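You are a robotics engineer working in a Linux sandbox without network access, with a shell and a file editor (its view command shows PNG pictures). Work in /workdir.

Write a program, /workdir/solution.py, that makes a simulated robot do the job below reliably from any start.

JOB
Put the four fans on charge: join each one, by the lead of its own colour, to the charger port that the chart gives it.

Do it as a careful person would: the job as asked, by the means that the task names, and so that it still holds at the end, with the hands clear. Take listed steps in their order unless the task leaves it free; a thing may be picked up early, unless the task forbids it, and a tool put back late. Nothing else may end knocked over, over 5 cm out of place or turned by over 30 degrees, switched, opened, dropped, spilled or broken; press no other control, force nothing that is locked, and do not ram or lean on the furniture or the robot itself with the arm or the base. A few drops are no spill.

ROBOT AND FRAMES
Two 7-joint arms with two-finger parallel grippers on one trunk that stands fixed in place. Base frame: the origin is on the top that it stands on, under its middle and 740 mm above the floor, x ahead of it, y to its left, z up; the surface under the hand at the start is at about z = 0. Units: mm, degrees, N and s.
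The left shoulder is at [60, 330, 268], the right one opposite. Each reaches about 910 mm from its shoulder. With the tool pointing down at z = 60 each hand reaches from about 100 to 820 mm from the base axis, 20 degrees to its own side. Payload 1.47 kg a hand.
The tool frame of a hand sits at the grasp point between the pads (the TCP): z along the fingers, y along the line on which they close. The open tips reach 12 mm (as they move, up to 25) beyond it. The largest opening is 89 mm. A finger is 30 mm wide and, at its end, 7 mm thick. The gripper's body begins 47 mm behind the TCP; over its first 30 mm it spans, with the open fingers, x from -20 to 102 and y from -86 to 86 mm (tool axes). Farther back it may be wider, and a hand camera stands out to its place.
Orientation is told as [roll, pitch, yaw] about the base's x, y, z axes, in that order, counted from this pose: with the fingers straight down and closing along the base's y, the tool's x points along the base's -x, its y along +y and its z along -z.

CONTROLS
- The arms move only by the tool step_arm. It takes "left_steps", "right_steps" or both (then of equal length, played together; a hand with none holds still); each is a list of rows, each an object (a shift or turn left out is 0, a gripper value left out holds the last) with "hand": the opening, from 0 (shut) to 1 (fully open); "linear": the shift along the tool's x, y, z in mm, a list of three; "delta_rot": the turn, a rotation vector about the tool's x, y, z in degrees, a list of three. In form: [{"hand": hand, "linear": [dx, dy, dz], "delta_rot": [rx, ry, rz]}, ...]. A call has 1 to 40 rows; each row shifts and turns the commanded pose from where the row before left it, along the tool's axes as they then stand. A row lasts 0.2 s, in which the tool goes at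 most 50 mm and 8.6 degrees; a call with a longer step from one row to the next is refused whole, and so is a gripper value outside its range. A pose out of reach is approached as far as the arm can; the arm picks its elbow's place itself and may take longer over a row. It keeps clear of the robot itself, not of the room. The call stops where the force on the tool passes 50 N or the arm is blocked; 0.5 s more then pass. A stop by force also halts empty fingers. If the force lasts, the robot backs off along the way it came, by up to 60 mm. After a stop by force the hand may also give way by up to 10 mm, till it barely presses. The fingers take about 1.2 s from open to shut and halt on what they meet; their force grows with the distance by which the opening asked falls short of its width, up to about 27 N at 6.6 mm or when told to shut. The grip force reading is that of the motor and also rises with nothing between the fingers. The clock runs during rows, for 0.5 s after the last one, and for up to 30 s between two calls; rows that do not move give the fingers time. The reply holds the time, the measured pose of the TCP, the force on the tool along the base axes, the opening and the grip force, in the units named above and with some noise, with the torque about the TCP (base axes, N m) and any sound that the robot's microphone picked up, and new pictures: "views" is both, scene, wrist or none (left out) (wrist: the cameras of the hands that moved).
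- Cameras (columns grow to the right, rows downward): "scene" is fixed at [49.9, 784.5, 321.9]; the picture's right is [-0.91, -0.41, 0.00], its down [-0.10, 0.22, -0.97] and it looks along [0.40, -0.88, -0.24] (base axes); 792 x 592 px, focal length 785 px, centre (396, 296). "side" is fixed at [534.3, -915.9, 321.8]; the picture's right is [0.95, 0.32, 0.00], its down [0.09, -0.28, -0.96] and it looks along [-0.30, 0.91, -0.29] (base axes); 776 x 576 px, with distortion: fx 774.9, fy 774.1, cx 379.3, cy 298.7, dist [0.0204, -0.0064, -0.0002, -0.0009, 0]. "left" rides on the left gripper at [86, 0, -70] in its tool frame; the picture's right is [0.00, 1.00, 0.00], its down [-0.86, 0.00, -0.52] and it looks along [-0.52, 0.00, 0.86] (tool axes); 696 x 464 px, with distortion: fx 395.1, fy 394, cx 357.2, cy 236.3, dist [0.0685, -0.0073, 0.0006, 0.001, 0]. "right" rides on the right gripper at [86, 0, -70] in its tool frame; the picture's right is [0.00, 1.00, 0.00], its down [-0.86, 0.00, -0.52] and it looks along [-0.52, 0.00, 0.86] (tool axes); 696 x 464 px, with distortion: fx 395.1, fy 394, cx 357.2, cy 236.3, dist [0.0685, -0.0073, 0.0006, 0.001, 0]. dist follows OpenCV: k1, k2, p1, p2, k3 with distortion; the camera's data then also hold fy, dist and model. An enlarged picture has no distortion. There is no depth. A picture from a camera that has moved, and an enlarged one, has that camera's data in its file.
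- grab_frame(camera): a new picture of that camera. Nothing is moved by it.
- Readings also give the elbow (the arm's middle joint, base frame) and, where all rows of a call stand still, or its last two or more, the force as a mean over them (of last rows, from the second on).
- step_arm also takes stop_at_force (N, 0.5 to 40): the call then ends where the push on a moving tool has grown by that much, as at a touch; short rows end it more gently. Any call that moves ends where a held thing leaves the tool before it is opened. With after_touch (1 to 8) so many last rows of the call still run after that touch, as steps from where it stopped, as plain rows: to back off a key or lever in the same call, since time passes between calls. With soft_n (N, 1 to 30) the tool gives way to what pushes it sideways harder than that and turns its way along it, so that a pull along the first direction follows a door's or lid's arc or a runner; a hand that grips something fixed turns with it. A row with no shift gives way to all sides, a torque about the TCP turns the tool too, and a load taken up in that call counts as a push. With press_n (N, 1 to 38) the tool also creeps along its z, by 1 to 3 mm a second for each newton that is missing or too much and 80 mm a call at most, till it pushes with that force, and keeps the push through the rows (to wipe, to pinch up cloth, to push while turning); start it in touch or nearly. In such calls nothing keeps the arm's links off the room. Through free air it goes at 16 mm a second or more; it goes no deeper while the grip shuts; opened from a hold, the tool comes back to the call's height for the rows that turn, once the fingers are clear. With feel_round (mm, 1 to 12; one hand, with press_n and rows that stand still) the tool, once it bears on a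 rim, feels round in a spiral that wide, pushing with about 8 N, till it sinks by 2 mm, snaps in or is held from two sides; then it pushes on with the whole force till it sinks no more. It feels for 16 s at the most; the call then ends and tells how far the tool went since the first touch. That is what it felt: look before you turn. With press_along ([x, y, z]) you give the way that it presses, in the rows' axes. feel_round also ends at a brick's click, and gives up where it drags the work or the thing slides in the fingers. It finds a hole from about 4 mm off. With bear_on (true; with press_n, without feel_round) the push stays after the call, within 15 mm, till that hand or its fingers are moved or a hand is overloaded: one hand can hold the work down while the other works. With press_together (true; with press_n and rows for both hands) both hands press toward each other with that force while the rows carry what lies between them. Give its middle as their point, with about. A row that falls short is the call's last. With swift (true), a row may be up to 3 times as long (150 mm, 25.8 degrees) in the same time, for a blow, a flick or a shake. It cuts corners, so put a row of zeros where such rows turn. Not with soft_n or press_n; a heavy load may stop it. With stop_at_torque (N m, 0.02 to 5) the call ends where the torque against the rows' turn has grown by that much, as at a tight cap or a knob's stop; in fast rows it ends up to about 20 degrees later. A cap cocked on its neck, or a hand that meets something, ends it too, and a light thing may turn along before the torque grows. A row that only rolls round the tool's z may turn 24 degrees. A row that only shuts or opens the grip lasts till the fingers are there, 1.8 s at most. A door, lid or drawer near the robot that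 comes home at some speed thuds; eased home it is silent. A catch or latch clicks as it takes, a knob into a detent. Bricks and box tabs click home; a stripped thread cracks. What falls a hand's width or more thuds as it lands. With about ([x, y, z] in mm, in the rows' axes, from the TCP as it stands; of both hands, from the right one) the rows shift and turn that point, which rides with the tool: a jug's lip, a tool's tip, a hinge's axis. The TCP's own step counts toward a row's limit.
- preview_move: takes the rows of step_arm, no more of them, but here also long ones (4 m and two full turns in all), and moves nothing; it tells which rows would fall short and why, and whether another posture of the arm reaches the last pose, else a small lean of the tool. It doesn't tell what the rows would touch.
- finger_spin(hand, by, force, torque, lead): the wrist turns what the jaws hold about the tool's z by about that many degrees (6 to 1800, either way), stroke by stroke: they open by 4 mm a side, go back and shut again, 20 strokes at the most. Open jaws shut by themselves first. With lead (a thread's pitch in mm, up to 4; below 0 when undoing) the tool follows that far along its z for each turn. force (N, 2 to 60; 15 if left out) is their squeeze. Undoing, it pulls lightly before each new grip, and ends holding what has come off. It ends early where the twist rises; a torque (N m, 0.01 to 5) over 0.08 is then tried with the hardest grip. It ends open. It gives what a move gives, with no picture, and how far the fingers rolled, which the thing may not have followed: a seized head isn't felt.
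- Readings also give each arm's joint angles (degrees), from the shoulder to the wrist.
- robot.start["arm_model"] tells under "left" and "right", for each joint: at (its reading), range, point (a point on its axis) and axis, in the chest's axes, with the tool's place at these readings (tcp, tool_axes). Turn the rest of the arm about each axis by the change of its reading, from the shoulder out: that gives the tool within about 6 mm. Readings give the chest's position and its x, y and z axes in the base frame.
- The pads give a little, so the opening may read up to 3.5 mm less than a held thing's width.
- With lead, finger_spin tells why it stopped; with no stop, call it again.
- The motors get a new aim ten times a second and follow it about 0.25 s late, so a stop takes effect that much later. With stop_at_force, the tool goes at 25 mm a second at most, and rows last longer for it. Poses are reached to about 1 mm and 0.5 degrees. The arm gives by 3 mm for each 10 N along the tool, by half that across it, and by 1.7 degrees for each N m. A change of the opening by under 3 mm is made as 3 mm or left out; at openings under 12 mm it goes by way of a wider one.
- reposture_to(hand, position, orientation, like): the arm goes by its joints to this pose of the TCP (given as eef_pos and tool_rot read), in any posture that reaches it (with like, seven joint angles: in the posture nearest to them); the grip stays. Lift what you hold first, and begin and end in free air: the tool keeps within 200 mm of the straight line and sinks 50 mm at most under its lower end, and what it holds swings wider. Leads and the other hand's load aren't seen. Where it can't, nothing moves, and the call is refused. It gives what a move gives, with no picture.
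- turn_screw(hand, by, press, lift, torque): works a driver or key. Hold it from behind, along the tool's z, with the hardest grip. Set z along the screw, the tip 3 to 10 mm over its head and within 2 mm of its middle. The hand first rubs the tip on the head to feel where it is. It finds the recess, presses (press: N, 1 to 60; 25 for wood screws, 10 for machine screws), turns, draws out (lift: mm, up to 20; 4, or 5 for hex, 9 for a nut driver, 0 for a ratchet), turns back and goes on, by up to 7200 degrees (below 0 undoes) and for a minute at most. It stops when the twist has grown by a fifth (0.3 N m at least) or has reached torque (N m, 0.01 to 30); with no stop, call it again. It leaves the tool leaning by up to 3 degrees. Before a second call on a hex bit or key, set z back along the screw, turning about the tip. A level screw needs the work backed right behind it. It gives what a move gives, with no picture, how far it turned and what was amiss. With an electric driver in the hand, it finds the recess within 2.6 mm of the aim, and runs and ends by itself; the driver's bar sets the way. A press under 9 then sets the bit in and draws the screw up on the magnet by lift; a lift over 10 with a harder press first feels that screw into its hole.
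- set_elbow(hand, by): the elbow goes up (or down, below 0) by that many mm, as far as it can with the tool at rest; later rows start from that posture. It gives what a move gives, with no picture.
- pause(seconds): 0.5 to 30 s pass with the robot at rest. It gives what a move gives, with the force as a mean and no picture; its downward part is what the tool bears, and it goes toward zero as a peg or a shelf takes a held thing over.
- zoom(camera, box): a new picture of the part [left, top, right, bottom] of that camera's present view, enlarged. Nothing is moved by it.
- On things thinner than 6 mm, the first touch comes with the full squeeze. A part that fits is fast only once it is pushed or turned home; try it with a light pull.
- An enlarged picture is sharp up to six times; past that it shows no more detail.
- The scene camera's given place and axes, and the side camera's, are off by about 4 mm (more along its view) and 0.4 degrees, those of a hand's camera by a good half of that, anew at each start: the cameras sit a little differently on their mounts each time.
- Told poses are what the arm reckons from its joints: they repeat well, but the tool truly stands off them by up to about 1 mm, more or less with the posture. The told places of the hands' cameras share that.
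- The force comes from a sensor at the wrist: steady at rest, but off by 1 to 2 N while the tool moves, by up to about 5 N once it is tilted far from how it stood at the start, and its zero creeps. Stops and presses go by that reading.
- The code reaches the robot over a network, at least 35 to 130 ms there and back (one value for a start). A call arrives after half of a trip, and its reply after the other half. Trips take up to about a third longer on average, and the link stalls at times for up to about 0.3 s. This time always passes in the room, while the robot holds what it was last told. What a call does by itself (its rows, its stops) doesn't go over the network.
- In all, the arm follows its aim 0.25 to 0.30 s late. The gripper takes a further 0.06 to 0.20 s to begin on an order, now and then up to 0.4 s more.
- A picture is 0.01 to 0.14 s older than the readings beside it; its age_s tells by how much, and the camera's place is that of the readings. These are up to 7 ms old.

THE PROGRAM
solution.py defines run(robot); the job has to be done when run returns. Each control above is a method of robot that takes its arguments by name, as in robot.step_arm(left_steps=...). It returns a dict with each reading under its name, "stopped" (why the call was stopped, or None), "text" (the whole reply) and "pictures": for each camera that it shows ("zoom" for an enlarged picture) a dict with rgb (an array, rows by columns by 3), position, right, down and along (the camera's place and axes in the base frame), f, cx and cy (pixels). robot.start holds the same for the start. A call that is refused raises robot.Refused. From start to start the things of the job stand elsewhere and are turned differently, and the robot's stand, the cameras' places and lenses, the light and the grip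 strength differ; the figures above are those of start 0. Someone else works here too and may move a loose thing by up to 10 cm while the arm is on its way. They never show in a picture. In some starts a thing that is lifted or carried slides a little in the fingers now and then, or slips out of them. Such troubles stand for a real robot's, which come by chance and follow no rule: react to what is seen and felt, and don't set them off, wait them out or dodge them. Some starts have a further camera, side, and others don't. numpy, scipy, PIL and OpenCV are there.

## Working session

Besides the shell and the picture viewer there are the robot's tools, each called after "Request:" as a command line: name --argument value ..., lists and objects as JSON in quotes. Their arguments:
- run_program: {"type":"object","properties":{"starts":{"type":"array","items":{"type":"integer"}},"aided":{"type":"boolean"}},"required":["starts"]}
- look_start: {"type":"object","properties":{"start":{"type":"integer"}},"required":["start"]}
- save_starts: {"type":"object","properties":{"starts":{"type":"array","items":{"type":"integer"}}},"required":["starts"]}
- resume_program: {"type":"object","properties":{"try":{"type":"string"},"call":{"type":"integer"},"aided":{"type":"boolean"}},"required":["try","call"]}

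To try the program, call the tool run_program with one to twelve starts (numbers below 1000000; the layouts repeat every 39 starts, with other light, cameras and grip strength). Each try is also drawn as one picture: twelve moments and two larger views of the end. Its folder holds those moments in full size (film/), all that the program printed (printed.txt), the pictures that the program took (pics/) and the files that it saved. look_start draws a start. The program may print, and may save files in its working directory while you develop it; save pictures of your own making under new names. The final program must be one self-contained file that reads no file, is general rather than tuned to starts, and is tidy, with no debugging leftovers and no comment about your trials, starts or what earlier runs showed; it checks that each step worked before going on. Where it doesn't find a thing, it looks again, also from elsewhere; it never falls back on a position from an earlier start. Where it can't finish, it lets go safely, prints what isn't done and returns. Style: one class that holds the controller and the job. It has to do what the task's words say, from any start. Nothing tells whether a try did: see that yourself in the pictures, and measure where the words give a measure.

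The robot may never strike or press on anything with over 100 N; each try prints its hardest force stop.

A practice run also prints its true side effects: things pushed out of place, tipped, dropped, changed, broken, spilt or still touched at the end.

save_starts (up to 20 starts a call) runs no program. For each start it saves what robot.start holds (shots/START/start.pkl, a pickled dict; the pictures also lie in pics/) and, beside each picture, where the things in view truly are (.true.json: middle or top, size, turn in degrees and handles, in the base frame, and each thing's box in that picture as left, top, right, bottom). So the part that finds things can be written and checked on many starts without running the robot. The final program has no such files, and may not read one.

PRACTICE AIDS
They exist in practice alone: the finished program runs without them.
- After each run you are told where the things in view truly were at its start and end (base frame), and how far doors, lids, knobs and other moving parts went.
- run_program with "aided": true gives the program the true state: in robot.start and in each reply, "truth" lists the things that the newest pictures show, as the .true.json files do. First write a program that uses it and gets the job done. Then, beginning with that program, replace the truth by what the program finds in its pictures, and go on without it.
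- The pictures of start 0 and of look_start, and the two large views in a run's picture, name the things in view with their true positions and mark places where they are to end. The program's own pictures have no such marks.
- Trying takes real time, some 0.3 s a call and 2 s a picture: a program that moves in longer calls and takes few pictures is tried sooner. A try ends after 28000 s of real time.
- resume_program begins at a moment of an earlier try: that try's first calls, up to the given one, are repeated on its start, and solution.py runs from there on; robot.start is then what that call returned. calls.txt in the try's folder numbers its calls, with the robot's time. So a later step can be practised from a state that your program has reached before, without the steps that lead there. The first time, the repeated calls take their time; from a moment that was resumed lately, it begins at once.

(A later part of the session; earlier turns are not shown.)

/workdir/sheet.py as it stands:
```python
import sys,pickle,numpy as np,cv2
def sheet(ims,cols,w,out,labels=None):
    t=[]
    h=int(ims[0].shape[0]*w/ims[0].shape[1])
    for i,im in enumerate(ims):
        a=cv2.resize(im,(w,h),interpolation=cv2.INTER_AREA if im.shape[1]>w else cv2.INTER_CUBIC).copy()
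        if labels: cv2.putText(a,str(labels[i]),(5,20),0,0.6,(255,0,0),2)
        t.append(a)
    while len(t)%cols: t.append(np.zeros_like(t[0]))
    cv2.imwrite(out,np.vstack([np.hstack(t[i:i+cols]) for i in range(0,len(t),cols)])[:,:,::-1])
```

View /workdir/v/s1.png

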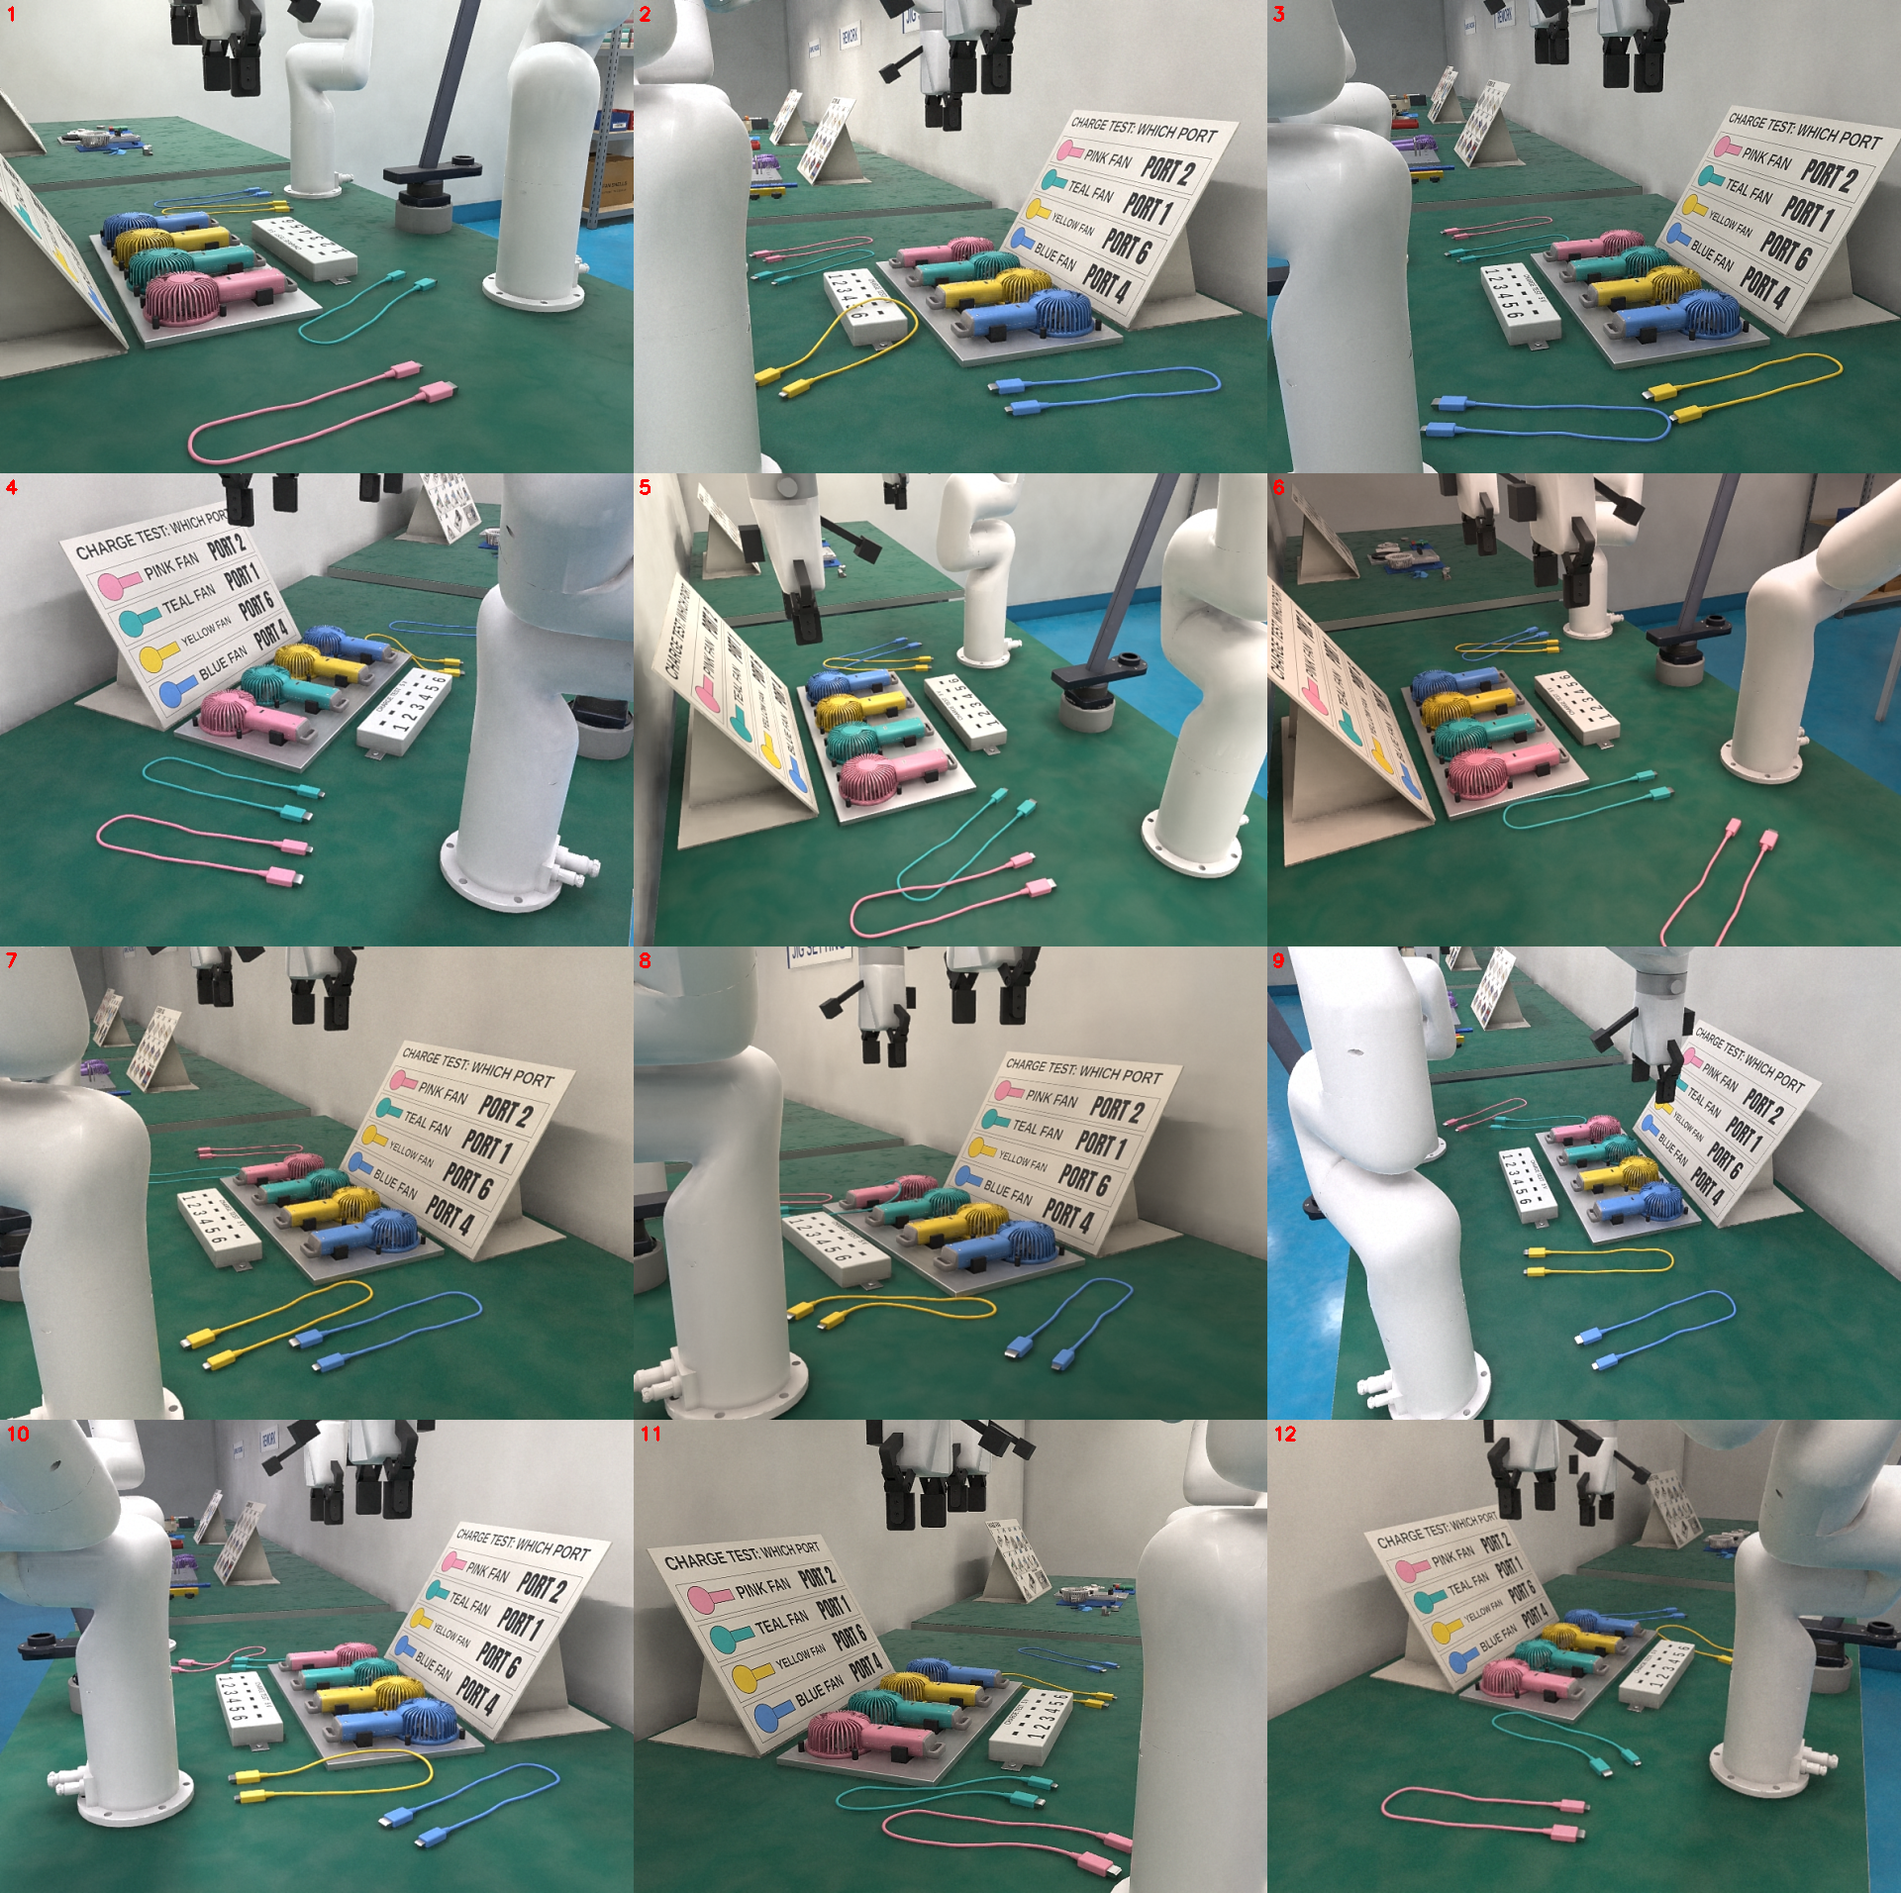

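View /workdir/v/s2.png

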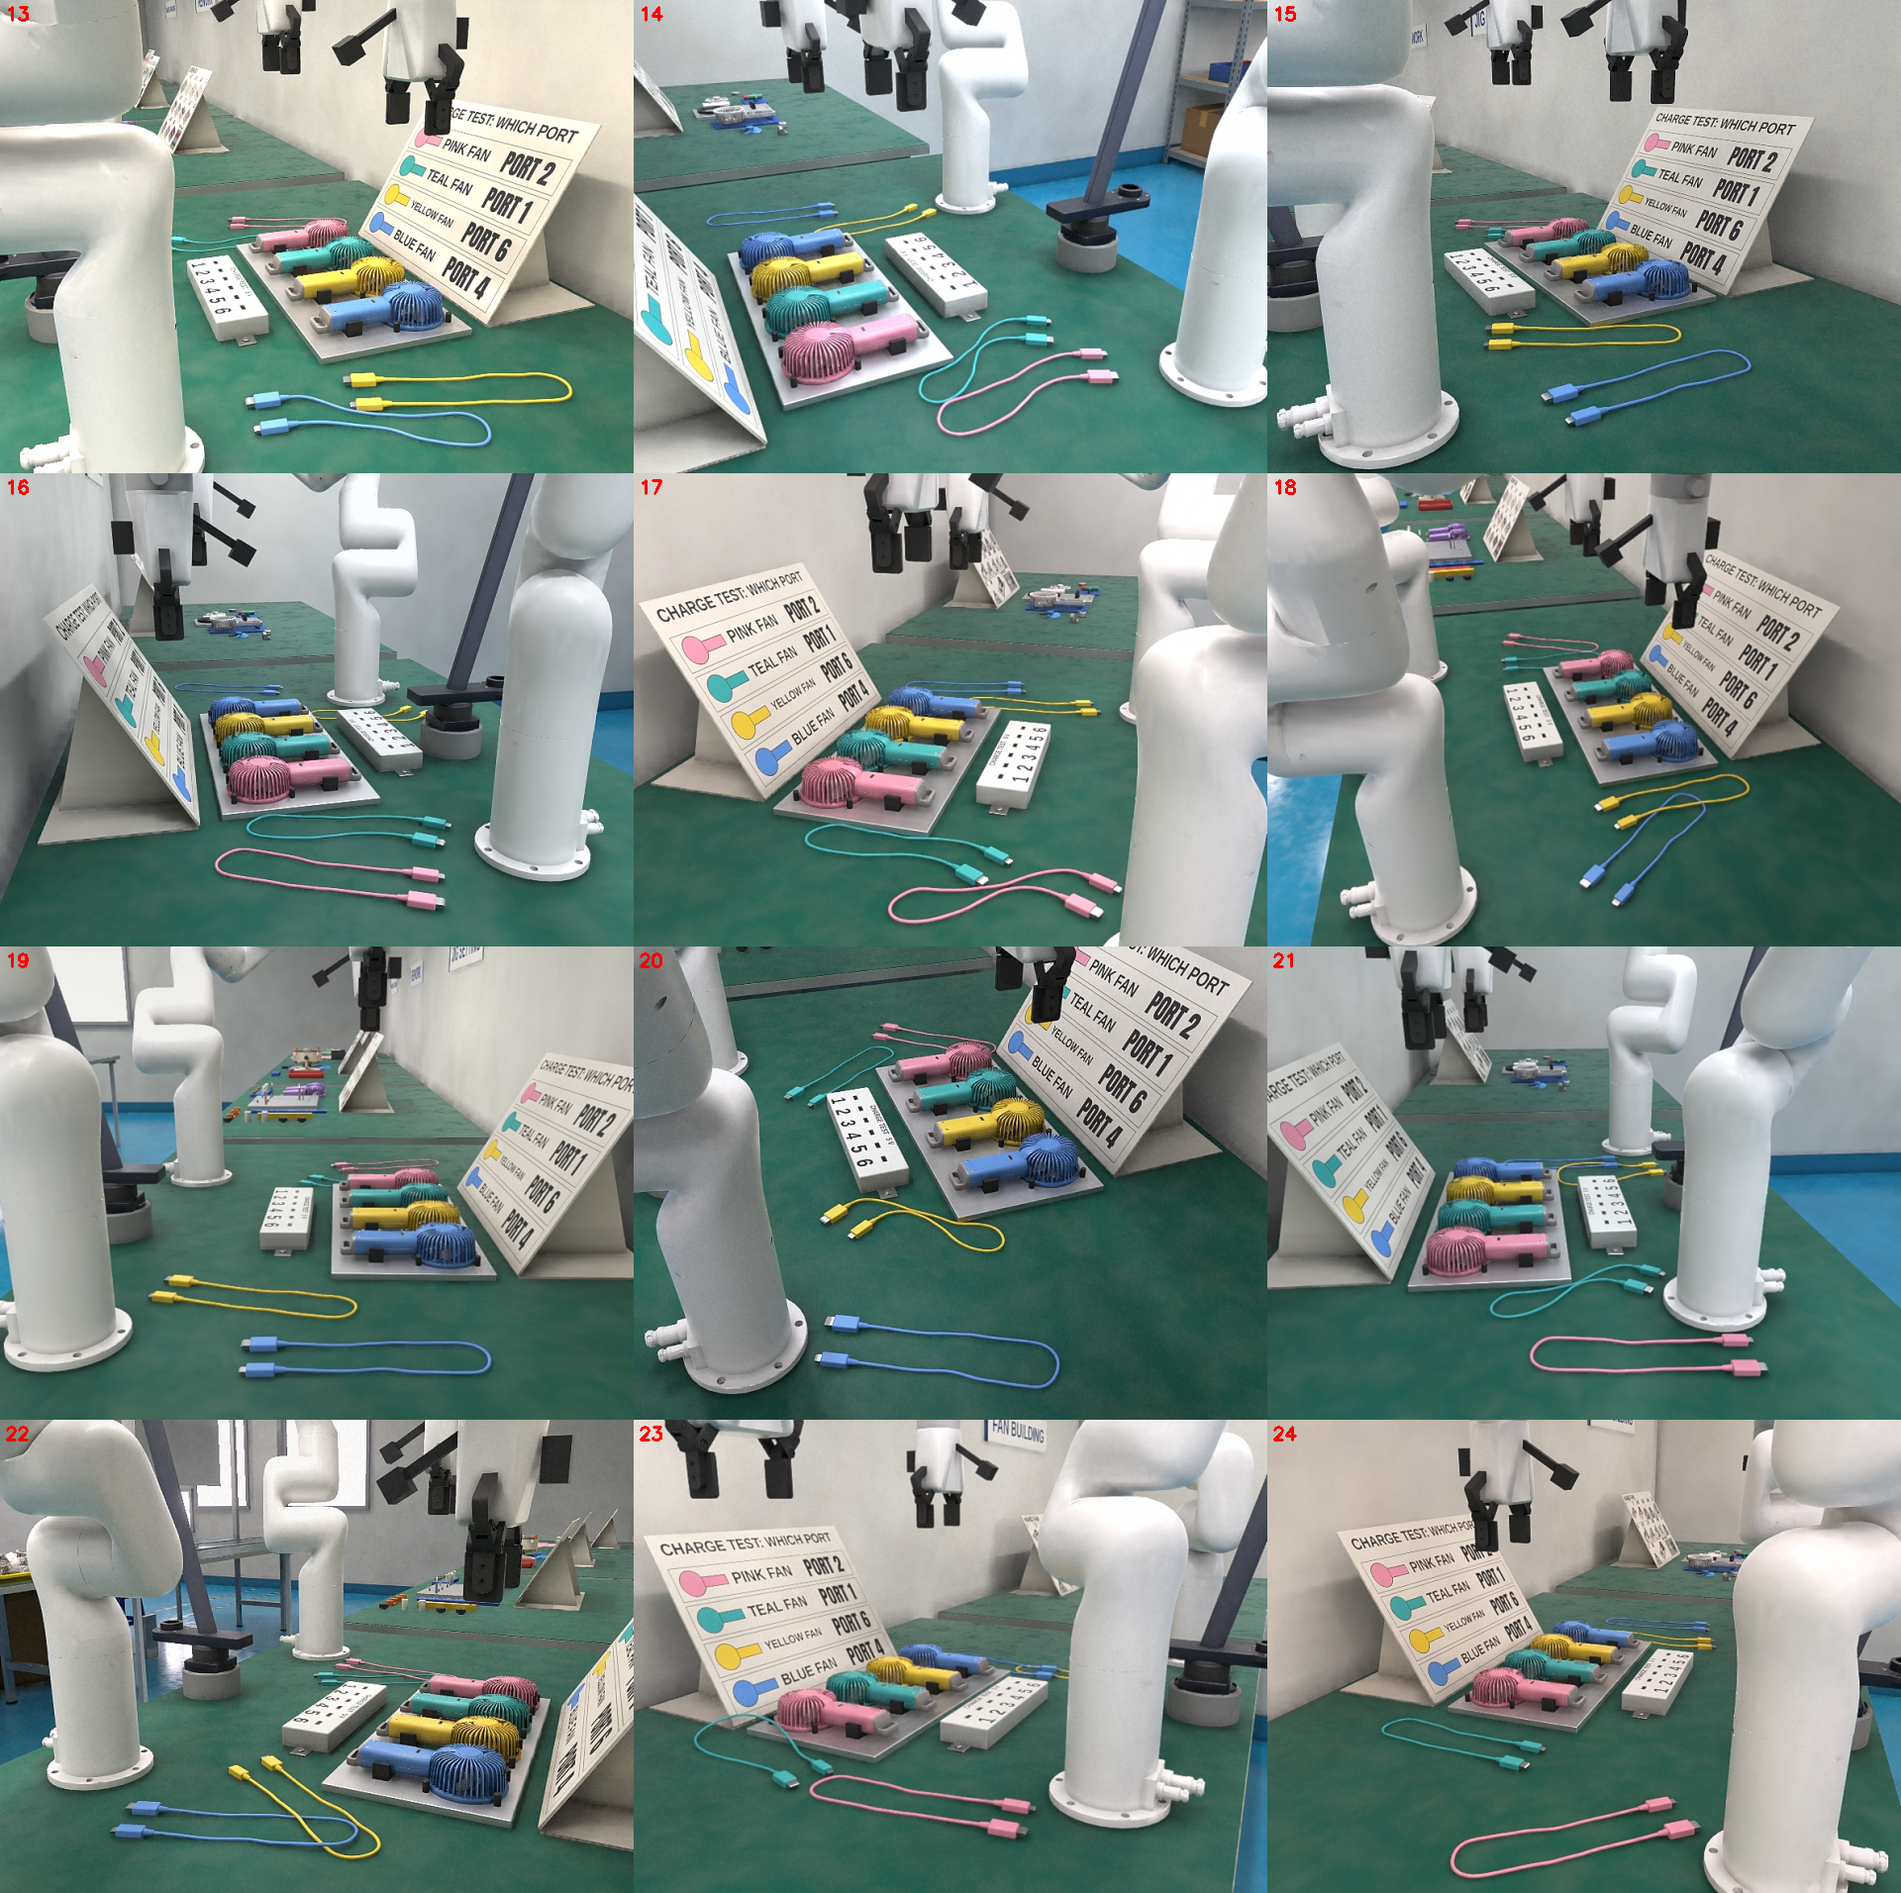

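```bash
cd /workdir; python3 -c "
import json,glob
for i in range(29):
    T={}
    for f in glob.glob(f'shots/{i}/pics/*.true.json'):
        for t in json.load(open(f))['things']: T[t['name']]=t
    s=f'{i:2d} '
    for c in ['pink','blue']:
        t=T[c+' hand fan']; s+=f\"{t['centre'][0]:.0f},{t['centre'][1]:.0f},{t['yaw']:.0f} \"
    s+='|'
    for c in ['pink','teal','yellow','blue']:
        for z in ['large','small']:
            t=T.get(f'{z} {c} plug')
            s+=(f\" {t['centre'][0]:.0f},{t['centre'][1]:.0f},{t['centre'][2]:.0f},{t.get('yaw',0):.0f}\" if t else ' None')
        s+=' |'
    print(s)
print(T.keys())
"
```

```text
 0 442,109,-90 442,-209,-90 | 161,266,5,-117 140,223,5,-117 | 219,134,5,-124 193,94,5,-124 | 217,-244,5,-64 239,-287,5,-64 | 342,-408,5,-71 359,-453,5,-71 |
 1 442,209,-90 442,-109,-90 | 326,483,5,-87 329,435,5,-87 | 173,249,5,-71 190,205,5,-71 | 184,-212,5,-108 171,-258,5,-108 | 170,-346,5,-87 174,-394,5,-87 |
 2 442,209,-90 442,-109,-90 | 152,417,5,-67 171,373,5,-67 | 146,270,5,-55 175,231,5,-55 | 123,-127,5,-54 152,-165,5,-54 | 364,-237,5,-96 361,-285,5,-96 |
 3 442,209,-90 442,-109,-90 | 217,487,5,-72 233,441,5,-72 | 211,335,5,-73 227,290,5,-73 | 366,-239,5,-82 374,-287,5,-82 | 146,-191,5,-111 131,-236,5,-111 |
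 4 442,209,-90 442,-109,-90 | 259,452,5,-78 271,405,5,-78 | 300,353,5,-85 306,305,5,-85 | 249,-133,5,-74 263,-179,5,-74 | 213,-351,5,-75 226,-397,5,-75 |Traceback (most recent call last):
  File "<string>", line 9, in <module>
    t=T[c+' hand fan']; s+=f"{t['centre'][0]:.0f},{t['centre'][1]:.0f},{t['yaw']:.0f} "
      ~^^^^^^^^^^^^^^^
KeyError: 'blue hand fan'
```

```bash
cd /workdir; python3 -c "
import json,glob
for i in range(29):
    T={}
    for f in glob.glob(f'shots/{i}/pics/*.true.json'):
        for t in json.load(open(f))['things']: T[t['name']]=t
    s=f'{i:2d} '
    for c in ['pink','blue']:
        t=T.get(c+' hand fan'); s+=f\"{t['centre'][0]:.0f},{t['centre'][1]:.0f},{t['yaw']:.0f} \" if t else 'None '
    s+='|'
    for c in ['pink','teal','yellow','blue']:
        for z in ['large','small']:
            t=T.get(f'{z} {c} plug')
            s+=(f\" {t['centre'][0]:.0f},{t['centre'][1]:.0f},{t['centre'][2]:.0f},{t.get('yaw',0):.0f}\" if t else ' None')
        s+=' |'
    print(s)
    if i==5: print(T.keys())
"
```

```text
 0 442,109,-90 442,-209,-90 | 161,266,5,-117 140,223,5,-117 | 219,134,5,-124 193,94,5,-124 | 217,-244,5,-64 239,-287,5,-64 | 342,-408,5,-71 359,-453,5,-71 |
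 1 442,209,-90 442,-109,-90 | 326,483,5,-87 329,435,5,-87 | 173,249,5,-71 190,205,5,-71 | 184,-212,5,-108 171,-258,5,-108 | 170,-346,5,-87 174,-394,5,-87 |
 2 442,209,-90 442,-109,-90 | 152,417,5,-67 171,373,5,-67 | 146,270,5,-55 175,231,5,-55 | 123,-127,5,-54 152,-165,5,-54 | 364,-237,5,-96 361,-285,5,-96 |
 3 442,209,-90 442,-109,-90 | 217,487,5,-72 233,441,5,-72 | 211,335,5,-73 227,290,5,-73 | 366,-239,5,-82 374,-287,5,-82 | 146,-191,5,-111 131,-236,5,-111 |
 4 442,209,-90 442,-109,-90 | 259,452,5,-78 271,405,5,-78 | 300,353,5,-85 306,305,5,-85 | 249,-133,5,-74 263,-179,5,-74 | 213,-351,5,-75 226,-397,5,-75 |
 5 392,59,-90 None | 295,322,5,-94 294,275,5,-87 | 236,188,5,-63 261,147,5,-63 | 220,-322,5,-107 198,-365,5,-105 | 196,-450,5,-80 217,-494,5,-76 |
dict_keys(['pink charging lead', 'large pink plug', 'small pink plug', 'teal charging lead', 'large teal plug', 'small teal plug', 'yellow charging lead', 'large yellow plug', 'small yellow plug', 'blue charging lead', 'large blue plug', 'small blue plug', 'pink hand fan', 'port chart', 'teal hand fan', 'yellow hand fan'])
 6 442,209,-90 442,-109,-90 | 178,486,5,-57 205,446,5,-57 | 255,340,5,-94 253,292,5,-94 | 192,-241,5,-108 176,-287,5,-110 | 178,-346,5,-78 190,-389,5,-73 |
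 7 442,209,-90 442,-109,-90 | 362,485,5,-101 354,438,5,-101 | 183,381,5,-113 165,336,5,-113 | 168,-225,5,-78 179,-272,5,-78 | 278,-278,5,-86 283,-325,5,-86 |
 8 442,109,-90 442,-209,-90 | 187,355,5,-118 166,312,5,-118 | 268,193,5,-106 256,146,5,-106 | 162,-209,5,-63 185,-251,5,-63 | 326,-409,5,-64 348,-452,5,-64 |
 9 None 442,-59,-90 | 147,456,5,-59 172,415,5,-59 | 270,436,5,-113 253,391,5,-113 | 238,-111,5,-105 226,-157,5,-105 | 268,-309,5,-82 275,-356,5,-82 |
10 392,59,-90 392,-259,-90 | 139,191,5,-123 114,150,5,-123 | 244,178,5,-103 235,131,5,-103 | 187,-319,5,-91 188,-367,5,-91 | 327,-449,5,-67 347,-493,5,-67 |
11 442,109,-90 442,-209,-90 | 141,272,5,-111 124,227,5,-111 | 230,169,5,-100 223,122,5,-100 | 200,-201,5,-103 191,-248,5,-103 | 227,-426,5,-122 203,-467,5,-122 |
12 442,259,-90 442,-59,-90 | 238,551,5,-76 252,504,5,-76 | 253,414,5,-127 225,375,5,-127 | 169,-26,5,-111 152,-72,5,-111 | 327,-259,5,-54 357,-297,5,-54 |
13 392,159,-90 392,-159,-90 | 333,392,5,-108 319,346,5,-108 | 192,302,5,-128 163,264,5,-128 | 316,-274,5,-107 303,-321,5,-107 | 203,-273,5,-97 198,-321,5,-97 |
14 442,109,-90 442,-209,-90 | 192,277,5,-116 172,233,5,-116 | 216,175,5,-124 190,134,5,-124 | 155,-306,5,-63 178,-348,5,-63 | 342,-390,5,-101 334,-437,5,-101 |
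15 442,159,-90 442,-159,-90 | 360,428,5,-113 342,383,5,-113 | 395,321,5,-111 379,276,5,-111 | 230,-173,5,-114 212,-218,5,-114 | 228,-356,5,-88 230,-404,5,-88 |
16 292,109,-90 292,-209,-90 | 224,393,5,-118 202,350,5,-118 | 171,282,5,-128 143,244,5,-128 | -38,-182,5,-55 -9,-221,5,-55 | 236,-410,5,-113 219,-455,5,-113 |
17 442,109,-90 442,-209,-90 | 145,250,5,-115 126,206,5,-115 | 267,231,5,-116 247,187,5,-116 | 178,-311,5,-73 193,-356,5,-73 | 333,-390,5,-80 343,-437,5,-80 |
18 442,209,-90 442,-109,-90 | 305,487,5,-116 285,443,5,-116 | 272,341,5,-96 269,293,5,-96 | 337,-215,5,-74 351,-261,5,-74 | 274,-344,5,-54 302,-383,5,-54 |
19 442,209,-90 442,-109,-90 | 353,449,5,-72 369,404,5,-72 | 303,333,5,-115 283,289,5,-115 | 144,-187,5,-101 136,-235,5,-101 | 267,-341,5,-87 271,-389,5,-87 |
20 442,159,-90 442,-159,-90 | 411,393,5,-128 382,355,5,-128 | 188,184,5,-51 219,148,5,-51 | 190,-154,5,-59 215,-194,5,-59 | 164,-342,5,-116 144,-385,5,-116 |
21 342,209,-90 342,-109,-90 | 66,460,5,-96 63,413,5,-96 | 153,288,5,-125 126,248,5,-125 | 36,-146,5,-84 42,-194,5,-84 | 121,-198,5,-92 121,-246,5,-92 |
22 442,109,-90 442,-209,-90 | 156,285,5,-95 153,237,5,-94 | 146,164,5,-66 173,123,5,-67 | 251,-235,5,-123 229,-276,5,-115 | 186,-395,5,-72 204,-439,5,-72 |
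23 None 442,-9,-90 | 134,445,5,-83 141,398,5,-83 | 398,459,5,-111 382,414,5,-111 | 108,-114,5,-53 139,-151,5,-53 | 277,-86,5,-81 285,-133,5,-81 |
24 442,59,-90 None | 154,299,5,-51 185,263,5,-51 | 379,234,5,-95 377,186,5,-95 | 228,-344,5,-80 238,-391,5,-80 | 262,-476,5,-87 266,-524,5,-87 |
25 442,159,-90 442,-159,-90 | 184,295,5,-124 159,255,5,-124 | 223,220,5,-59 248,179,5,-59 | 239,-259,5,-56 267,-298,5,-56 | 349,-401,5,-62 373,-443,5,-62 |
26 442,209,-90 442,-109,-90 | 244,484,5,-95 241,436,5,-95 | 219,345,5,-98 213,297,5,-98 | 311,-217,5,-82 319,-264,5,-82 | 209,-203,5,-125 183,-244,5,-125 |
27 442,209,-90 442,-109,-90 | 264,472,5,-56 292,434,5,-56 | 346,376,5,-53 376,338,5,-53 | 183,-244,5,-119 161,-287,5,-119 | 378,-299,5,-84 385,-347,5,-84 |
28 442,209,-90 442,-109,-90 | 265,449,5,-51 296,413,5,-51 | 375,376,5,-105 364,330,5,-105 | 113,-181,5,-52 143,-218,5,-52 | 212,-277,5,-94 209,-325,5,-94 |
```

```bash
cd /workdir; cat > lib.py <<'E'
import numpy as np, cv2, pickle
from scipy.spatial.transform import Rotation as Rot
R0=np.diag([-1.,1,-1])
def rot_of(rpy): return Rot.from_euler('xyz',rpy,degrees=True).as_matrix()@R0
def rpy_of(R): return Rot.from_matrix(R@R0).as_euler('xyz',degrees=True)
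class B:
    def __init__(s,robot):
        s.r=robot; s.st=robot.start
    def pose(s,h): return np.array(s.st[h+'_eef_pos']),rot_of(s.st[h+'_tool_rot'])
    def rows(s,p0,Ra,p1,Rb,step=40,turn=7.5,hand=None):
        rv=Rot.from_matrix(Ra.T@Rb).as_rotvec()
        n=int(max(1,np.ceil(np.linalg.norm(p1-p0)/step),np.ceil(np.degrees(np.linalg.norm(rv))/turn)))
        out=[];R=Ra
        for i in range(n):
            d={'linear':(R.T@(p1-p0)/n).tolist(),'delta_rot':np.degrees(rv/n).tolist()}
            if hand is not None: d['hand']=hand
            out.append(d); R=R@Rot.from_rotvec(rv/n).as_matrix()
        return out
    def call(s,name,**k):
        r=getattr(s.r,name)(**k)
        if name not in('preview_move','zoom','grab_frame'): s.st=r
        return r
    def move(s,h,p,R=None,step=40,turn=7.5,hand=None,**k):
        p0,Ra=s.pose(h)
        if R is None:R=Ra
        rows=s.rows(p0,Ra,np.array(p,float),R,step,turn,hand)
        for i in range(0,len(rows),40):
            r=s.call('step_arm',**{h+'_steps':rows[i:i+40]},**k)
        q,Q=s.pose(h)
        print('move',h,np.round(p,1),'err',np.round(q-p,1),round(np.degrees(Rot.from_matrix(Q.T@R).magnitude()),2),r['stopped'],r[h+'_force'],r[h+'_joint angles'])
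        return r
    def grip(s,h,w,n=1):
        r=s.call('step_arm',**{h+'_steps':[{'hand':w}]*n})
        print('grip',h,w,r[h+'_grip_width'],r[h+'_finger_force'],r[h+'_force'],r['stopped'])
        return r
    def shot(s,h): return s.call('grab_frame',camera=h)['pictures'][h]
    def zoom_at(s,h,pic,P,half):
        u,v=project(pic,P)
        H,W=pic['rgb'].shape[:2]
        hv=half*H/W
        u=np.clip(u,half,W-half);v=np.clip(v,hv,H-hv)
        return s.call('zoom',camera=h,box=[int(u-half),int(v-hv),int(u+half),int(v+hv)])['pictures']['zoom']
def project(pic,P):
    d=np.asarray(P,float)-pic['position']
    x=d@pic['right']/(d@pic['along']);y=d@pic['down']/(d@pic['along'])
    if 'dist' in pic:
        k1,k2,p1,p2,k3=pic['dist'];r2=x*x+y*y;g=1+k1*r2+k2*r2*r2+k3*r2**3
        x,y=x*g+2*p1*x*y+p2*(r2+2*x*x),y*g+p1*(r2+2*y*y)+2*p2*x*y
    return np.stack([pic['cx']+pic['f']*x,pic['cy']+pic.get('fy',pic['f'])*y],-1)
E
cat lib.py > solution.py; cat >> solution.py <<'E'
def run(robot):
    b=B(robot)
    print(robot.start.keys())
    print([ (t['name']) for t in robot.start['truth']] if isinstance(robot.start['truth'],list) else robot.start['truth'])
    b.move('left',[350,400,280])
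    R=rot_of([0,20,0])
    r=b.move('right',[330,-50,150],R,views='both')
    print(r['text'])
    pic=r['pictures']['right']
    for P in ([250,-50,35],[250,-110,35],[250,10,35]):
        z=b.zoom_at('right',pic,P,60)
        print({k:v for k,v in z.items() if k!='rgb'},z['rgb'].shape)
    r=b.move('right',[480,-103,150],R,views='wrist');pic=r['pictures']['right']
    b.zoom_at('right',pic,[425,-103,42],40)
    r=b.move('right',[342,-420,120],rot_of([0,0,0]),views='wrist');pic=r['pictures']['right']
    b.zoom_at('right',pic,[342,-408,5],60)
    b.zoom_at('right',pic,[359,-453,5],60)
    r=b.move('right',[342,-420,50],rot_of([0,0,0]),hand=0.5,views='both');pic=r['pictures']['right']
    b.zoom_at('right',pic,[320,-400,5],40)
    b.zoom_at('right',pic,[338,-445,5],40)
    r=b.move('right',[342,-420,150],rot_of([0,0,0]),hand=0.2,views='both')
    print(r['truth'])
    r=robot.preview_move(right_steps=[{'linear':[0,0,0],'delta_rot':[0,60,0]}])
    print(r)
E
```

```text
(no output)
```

Request:
run_program --starts '[0]' --aided true

```text
start 0: the program ran to its end; ended at 11 s after 15 calls; force stops 0; side effects: none; picture: runs/003_start0/film.png
truly, at the start (base frame, mm): pink charging lead middle [272.0, 248.0, 2.0]; large pink plug middle [161.0, 266.0, 5.0], turned -117.0 degrees; small pink plug middle [140.0, 223.0, 5.0], turned -117.0 degrees; teal charging lead middle [300.0, 158.0, 2.0]; large teal plug middle [219.0, 134.0, 5.0], turned -124.0 degrees; small teal plug middle [193.0, 94.0, 5.0], turned -124.0 degrees; yellow charging lead middle [344.0, -215.0, 18.0]; large yellow plug middle [217.0, -244.0, 5.0], turned -64.0 degrees; small yellow plug middle [239.0, -287.0, 5.0], turned -64.0 degrees; blue charging lead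 middle [473.0, -387.0, 2.0]; large blue plug middle [342.0, -408.0, 5.0], turned -71.0 degrees; small blue plug middle [359.0, -453.0, 5.0], turned -71.0 degrees; blue hand fan middle [442.0, -209.0, 31.0], turned -90.0 degrees; yellow hand fan middle [442.0, -103.0, 31.0], turned -90.0 degrees; pink hand fan middle [442.0, 109.0, 31.0], turned -90.0 degrees; teal hand fan middle [442.0, 3.0, 31.0], turned -90.0 degrees
truly, at the end (base frame, mm): pink charging lead middle [272.0, 248.0, 2.0]; large pink plug middle [161.0, 266.0, 5.0], turned -117.0 degrees; small pink plug middle [140.0, 223.0, 5.0], turned -117.0 degrees; teal charging lead middle [300.0, 158.0, 2.0]; large teal plug middle [219.0, 134.0, 5.0], turned -124.0 degrees; small teal plug middle [193.0, 94.0, 5.0], turned -124.0 degrees; yellow charging lead middle [344.0, -215.0, 18.0]; large yellow plug middle [217.0, -244.0, 5.0], turned -64.0 degrees; small yellow plug middle [239.0, -287.0, 5.0], turned -64.0 degrees; blue charging lead middle [473.0, -387.0, 2.0]; large blue plug middle [342.0, -408.0, 5.0], turned -71.0 degrees; small blue plug middle [359.0, -453.0, 5.0], turned -71.0 degrees; blue hand fan middle [442.0, -209.0, 31.0], turned -90.0 degrees; yellow hand fan middle [442.0, -103.0, 31.0], turned -90.0 degrees; pink hand fan middle [442.0, 109.0, 31.0], turned -90.0 degrees
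 [[405.0, 109.0, 29.0]]}]
{'stopped': None, 'text': 'every row is in reach', 'every row is in reach': '', 'truth': [{'name': 'pink charging lead', 'centre': [272.0, 248.0, 2.0], 'corners': [[362.0, 257.0, 2.0], [353.0, 291.0, 2.0], [180.0, 256.0, 5.0], [158.0, 214.0, 5.0]], 'top_z': 5.0}, {'name': 'large pink plug', 'centre': [161.0, 266.0, 5.0], 'size': [17.0, 9.0, 47.0], 'yaw': -117.0, 'tilt': 90, 'foot_top_z': [0.0, 9.0]}, {'name': 'small pink plug', 'centre': [140.0, 223.0, 5.0], 'size': [13.0, 9.0, 44.0], 'yaw': -117.0, 'tilt': 90, 'foot_top_z': [0.0, 9.0]}, {'name': 'teal charging lead', 'centre': [300.0, 158.0, 2.0], 'corners': [[371.0, 212.0, 2.0], [350.0, 236.0, 2.0], [210.0, 83.0, 5.0], [225.0, 76.0, 4.0]], 'top_z': 5.0}, {'name': 'large teal plug', 'centre': [219.0, 134.0, 5.0], 'size': [17.0, 9.0, 47.0], 'yaw': -124.0, 'tilt': 90, 'foot_top_z': [0.0, 9.0]}, {'name': 'small teal plug', 'centre': [193.0, 94.0, 5.0], 'size': [13.0, 9.0, 44.0], 'yaw': -124.0, 'tilt': 90, 'foot_top_z': [0.0, 9.0]}, {'name': 'yellow charging lead', 'centre': [344.0, -215.0, 18.0], 'corners': [[424.0, -210.0, 45.0], [406.0, -160.0, 26.0], [236.0, -235.0, 5.0], [257.0, -278.0, 5.0]], 'top_z': 45.0}, {'name': 'large yellow plug', 'centre': [217.0, -244.0, 5.0], 'size': [17.0, 9.0, 47.0], 'yaw': -64.0, 'tilt': 90, 'foot_top_z': [0.0, 9.0]}, {'name': 'small yellow plug', 'centre': [239.0, -287.0, 5.0], 'size': [13.0, 9.0, 44.0], 'yaw': -64.0, 'tilt': 90, 'foot_top_z': [0.0, 9.0]}, {'name': 'blue charging lead', 'centre': [473.0, -387.0, 2.0], 'corners': [[562.0, -381.0, 2.0], [553.0, -342.0, 2.0], [362.0, -401.0, 5.0], [378.0, -446.0, 5.0]], 'top_z': 5.0}, {'name': 'large blue plug', 'centre': [342.0, -408.0, 5.0], 'size': [17.0, 9.0, 47.0], 'yaw': -71.0, 'tilt': 90, 'foot_top_z': [0.0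, 9.0]}, {'name': 'small blue plug', 'centre': [359.0, -453.0, 5.0], 'size': [13.0, 9.0, 44.0], 'yaw': -71.0, 'tilt': 90, 'foot_top_z': [0.0, 9.0]}, {'name': 'blue hand fan', 'centre': [442.0, -209.0, 31.0], 'size': [92.0, 189.0, 42.0], 'yaw': -90.0, 'tilt': 0, 'foot_top_z': [10.0, 52.0], 'handles': [[405.0, -209.0, 29.0]]}, {'name': 'yellow hand fan', 'centre': [442.0, -103.0, 31.0], 'size': [92.0, 189.0, 42.0], 'yaw': -90.0, 'tilt': 0, 'foot_top_z': [10.0, 52.0], 'handles': [[405.0, -103.0, 29.0]]}, {'name': 'pink hand fan', 'centre': [442.0, 109.0, 31.0], 'size': [92.0, 189.0, 42.0], 'yaw': -90.0, 'tilt': 0, 'foot_top_z': [10.0, 52.0], 'handles': [[405.0, 109.0, 29.0]]}], 'pictures': {}}
```

```bash
cd /workdir/runs/003_start0; ls . pics film; cut -c1-300 printed.txt | head -50; cat calls.txt | cut -c1-200
```

```text
.:
calls.txt
film
film.png
pics
printed.txt
solution.py

film:
00_0s.png
01_0s.png
02_4s.png
03_4s.png
04_4s.png
05_9s.png
06_9s.png
07_11s.png
08_11s.png
09_11s.png
10_11s.png
11_11s.png

pics:
000_left.json
000_left.png
000_right.json
000_right.png
000_scene.json
000_scene.png
000_side.json
000_side.png
002_right.json
002_right.png
002_scene.json
002_scene.png
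003_zoom.json
003_zoom.png
004_zoom.json
004_zoom.png
005_zoom.json
005_zoom.png
006_right.json
006_right.png
007_zoom.json
007_zoom.png
008_right.json
008_right.png
009_zoom.json
009_zoom.png
010_zoom.json
010_zoom.png
011_right.json
011_right.png
011_scene.json
011_scene.png
012_zoom.json
012_zoom.png
013_zoom.json
013_zoom.png
014_right.json
014_right.png
014_scene.json
014_scene.png
dict_keys(['stopped', 'text', 'time', 'left_eef_pos', 'left_tool_rot', 'left_force', 'left_wrist_torque', 'left_grip_width', 'left_finger_force', 'left_joint angles', 'left_elbow', 'right_eef_pos', 'right_tool_rot', 'right_force', 'right_wrist_torque', 'right_grip_width', 'right_finger_force', 'righ
['pink charging lead', 'large pink plug', 'small pink plug', 'teal charging lead', 'large teal plug', 'small teal plug', 'yellow charging lead', 'large yellow plug', 'small yellow plug', 'blue charging lead', 'large blue plug', 'small blue plug', 'blue hand fan', 'yellow hand fan', 'pink hand fan', 
move left [350 400 280] err [ 0.1 -0.1  0.1] 0.14 None [0.2, 0.1, 0.1] [34.1, -45.9, -34.8, 138.7, -24.3, 82.2, -168.3]
move right [330 -50 150] err [ 0.2 -0.7 -0.5] 0.41 None [-0.1, 0.3, -0.4] [100.3, 5.2, -62.1, 126.2, 17.5, 68.7, -151.3]
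time: 4.0
left_eef_pos: [350.1, 399.9, 280.1]
left_tool_rot: [0.0, 0.0, -0.1]
left_force: [0.1, 0.1, 0.2]
left_wrist_torque: [-0.01, 0.02, 0.0]
left_grip_width: 88.8
left_finger_force: 0.0
left_joint angles: [34.1, -45.8, -34.7, 138.7, -24.3, 82.3, -168.3]
left_elbow: [-71.9, 456.1, 503.1]
right_eef_pos: [330.2, -50.7, 149.5]
right_tool_rot: [-0.4, 19.9, 0.0]
right_force: [-0.1, 0.3, -0.4]
right_wrist_torque: [-0.04, 0.0, 0.01]
right_grip_width: 88.8
right_finger_force: 0.0
right_joint angles: [100.3, 5.2, -62.1, 126.2, 17.5, 68.7, -151.3]
right_elbow: [96.0, -271.0, 557.9]
right joints allow a turn about the tool's z of: [360.0, -20.0]
chest position: [-0.0, -0.1, 268.1]
chest axes: [[1.0, 0.0, 0.0], [0.0, 1.0, 0.0], [0.0, 0.0, 1.0]]
{'position': array([272.9, -49.5, 244.8]), 'right': array([-0.0024,  1.    , -0.0049]), 'down': array([0.9811, 0.0034, 0.1936]), 'along': array([ 0.1936, -0.0043, -0.9811]), 'f': 2302.9, 'cx': 337.8, 'cy': 955.9, 'age_s': 0.028} (460, 696, 3)
{'position': array([272.9, -49.5, 244.9]), 'right': array([-0.0025,  1.    , -0.0041]), 'down': array([0.981 , 0.0033, 0.1937]), 'along': array([ 0.1937, -0.0035, -0.981 ]), 'f': 2286.4, 'cx': 1017.2, 'cy': 947.9, 'age_s': 0.031} (460, 696, 3)
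{'position': array([272.9, -49.6, 244.9]), 'right': array([-0.0025,  1.    , -0.0037]), 'down': array([0.981 , 0.0032, 0.1937]), 'along': array([ 0.1937, -0.0031, -0.981 ]), 'f': 2281.8, 'cx': -343.8, 'cy': 945.5, 'age_s': 0.035} (460, 696, 3)
move right [ 480 -103  150] err [ 0.   0.1 -0.5] 0.32 None [0.1, 0.2, -0.2] [69.0, 31.1, -54.1, 100.7, 30.2, 82.9, -175.0]
move right [ 342 -420  120] err [-0.7  0.  -1.5] 0.42 None [0.2, -0.2, 0.0] [38.0, -43.1, -57.9, 157.6, -42.9, 57.4, -164.9]
move right [ 342 -420   50] err [ 0.7 -0.1  0.8] 0.32 None [-0.1, 0.4, 0.2] [47.7, -29.7, -74.0, 160.3, -48.5, 39.8, -163.1]
move right [ 342 -420  150] err [-0.4  0.3 -0.2] 0.22 None [0.5, 0.1, -0.2] [36.7, -46.7, -52.4, 155.2, -40.0, 63.9, -164.9]
[{'name': 'pink charging lead', 'centre': [272.0, 248.0, 2.0], 'corners': [[362.0, 257.0, 2.0], [353.0, 291.0, 2.0], [180.0, 256.0, 5.0], [158.0, 214.0, 5.0]], 'top_z': 5.0}, {'name': 'large pink plug', 'centre': [161.0, 266.0, 5.0], 'size': [17.0, 9.0, 47.0], 'yaw': -117.0, 'tilt': 90, 'foot_top_z'
{'stopped': None, 'text': 'every row is in reach', 'every row is in reach': '', 'truth': [{'name': 'pink charging lead', 'centre': [272.0, 248.0, 2.0], 'corners': [[362.0, 257.0, 2.0], [353.0, 291.0, 2.0], [180.0, 256.0, 5.0], [158.0, 214.0, 5.0]], 'top_z': 5.0}, {'name': 'large pink plug', 'centre'
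1 2.2 s step_arm
2 4.0 s step_arm
3 4.1 s zoom
4 4.2 s zoom
5 4.2 s zoom
6 5.8 s step_arm
7 5.8 s zoom
8 8.3 s step_arm
9 8.3 s zoom
10 8.4 s zoom
11 9.4 s step_arm
12 9.5 s zoom
13 9.6 s zoom
14 10.8 s step_arm
15 10.9 s preview_move
```

```bash
cd /workdir; cat > sh.py <<'E'
import sys,glob,os,cv2
from sheet import sheet
# usage: sh.py run cols width pattern...
run=glob.glob(f'runs/{sys.argv[1]}*')[0]
cols,w=int(sys.argv[2]),int(sys.argv[3])
fs=[]
for p in sys.argv[4:]: fs+=sorted(glob.glob(f'{run}/{p}' if '/' in p or p.endswith('.png') else f'{run}/pics/{p}*.png'))
sheet([cv2.imread(f)[:,:,::-1] for f in fs],cols,w,'v/o.png',[os.path.basename(f)[:-4] for f in fs])
print(len(fs))
E
python3 sh.py 003 3 660 002_right 003 004 006 007 008 009 010 011_right 012 013 014_right
```

```text
12
```

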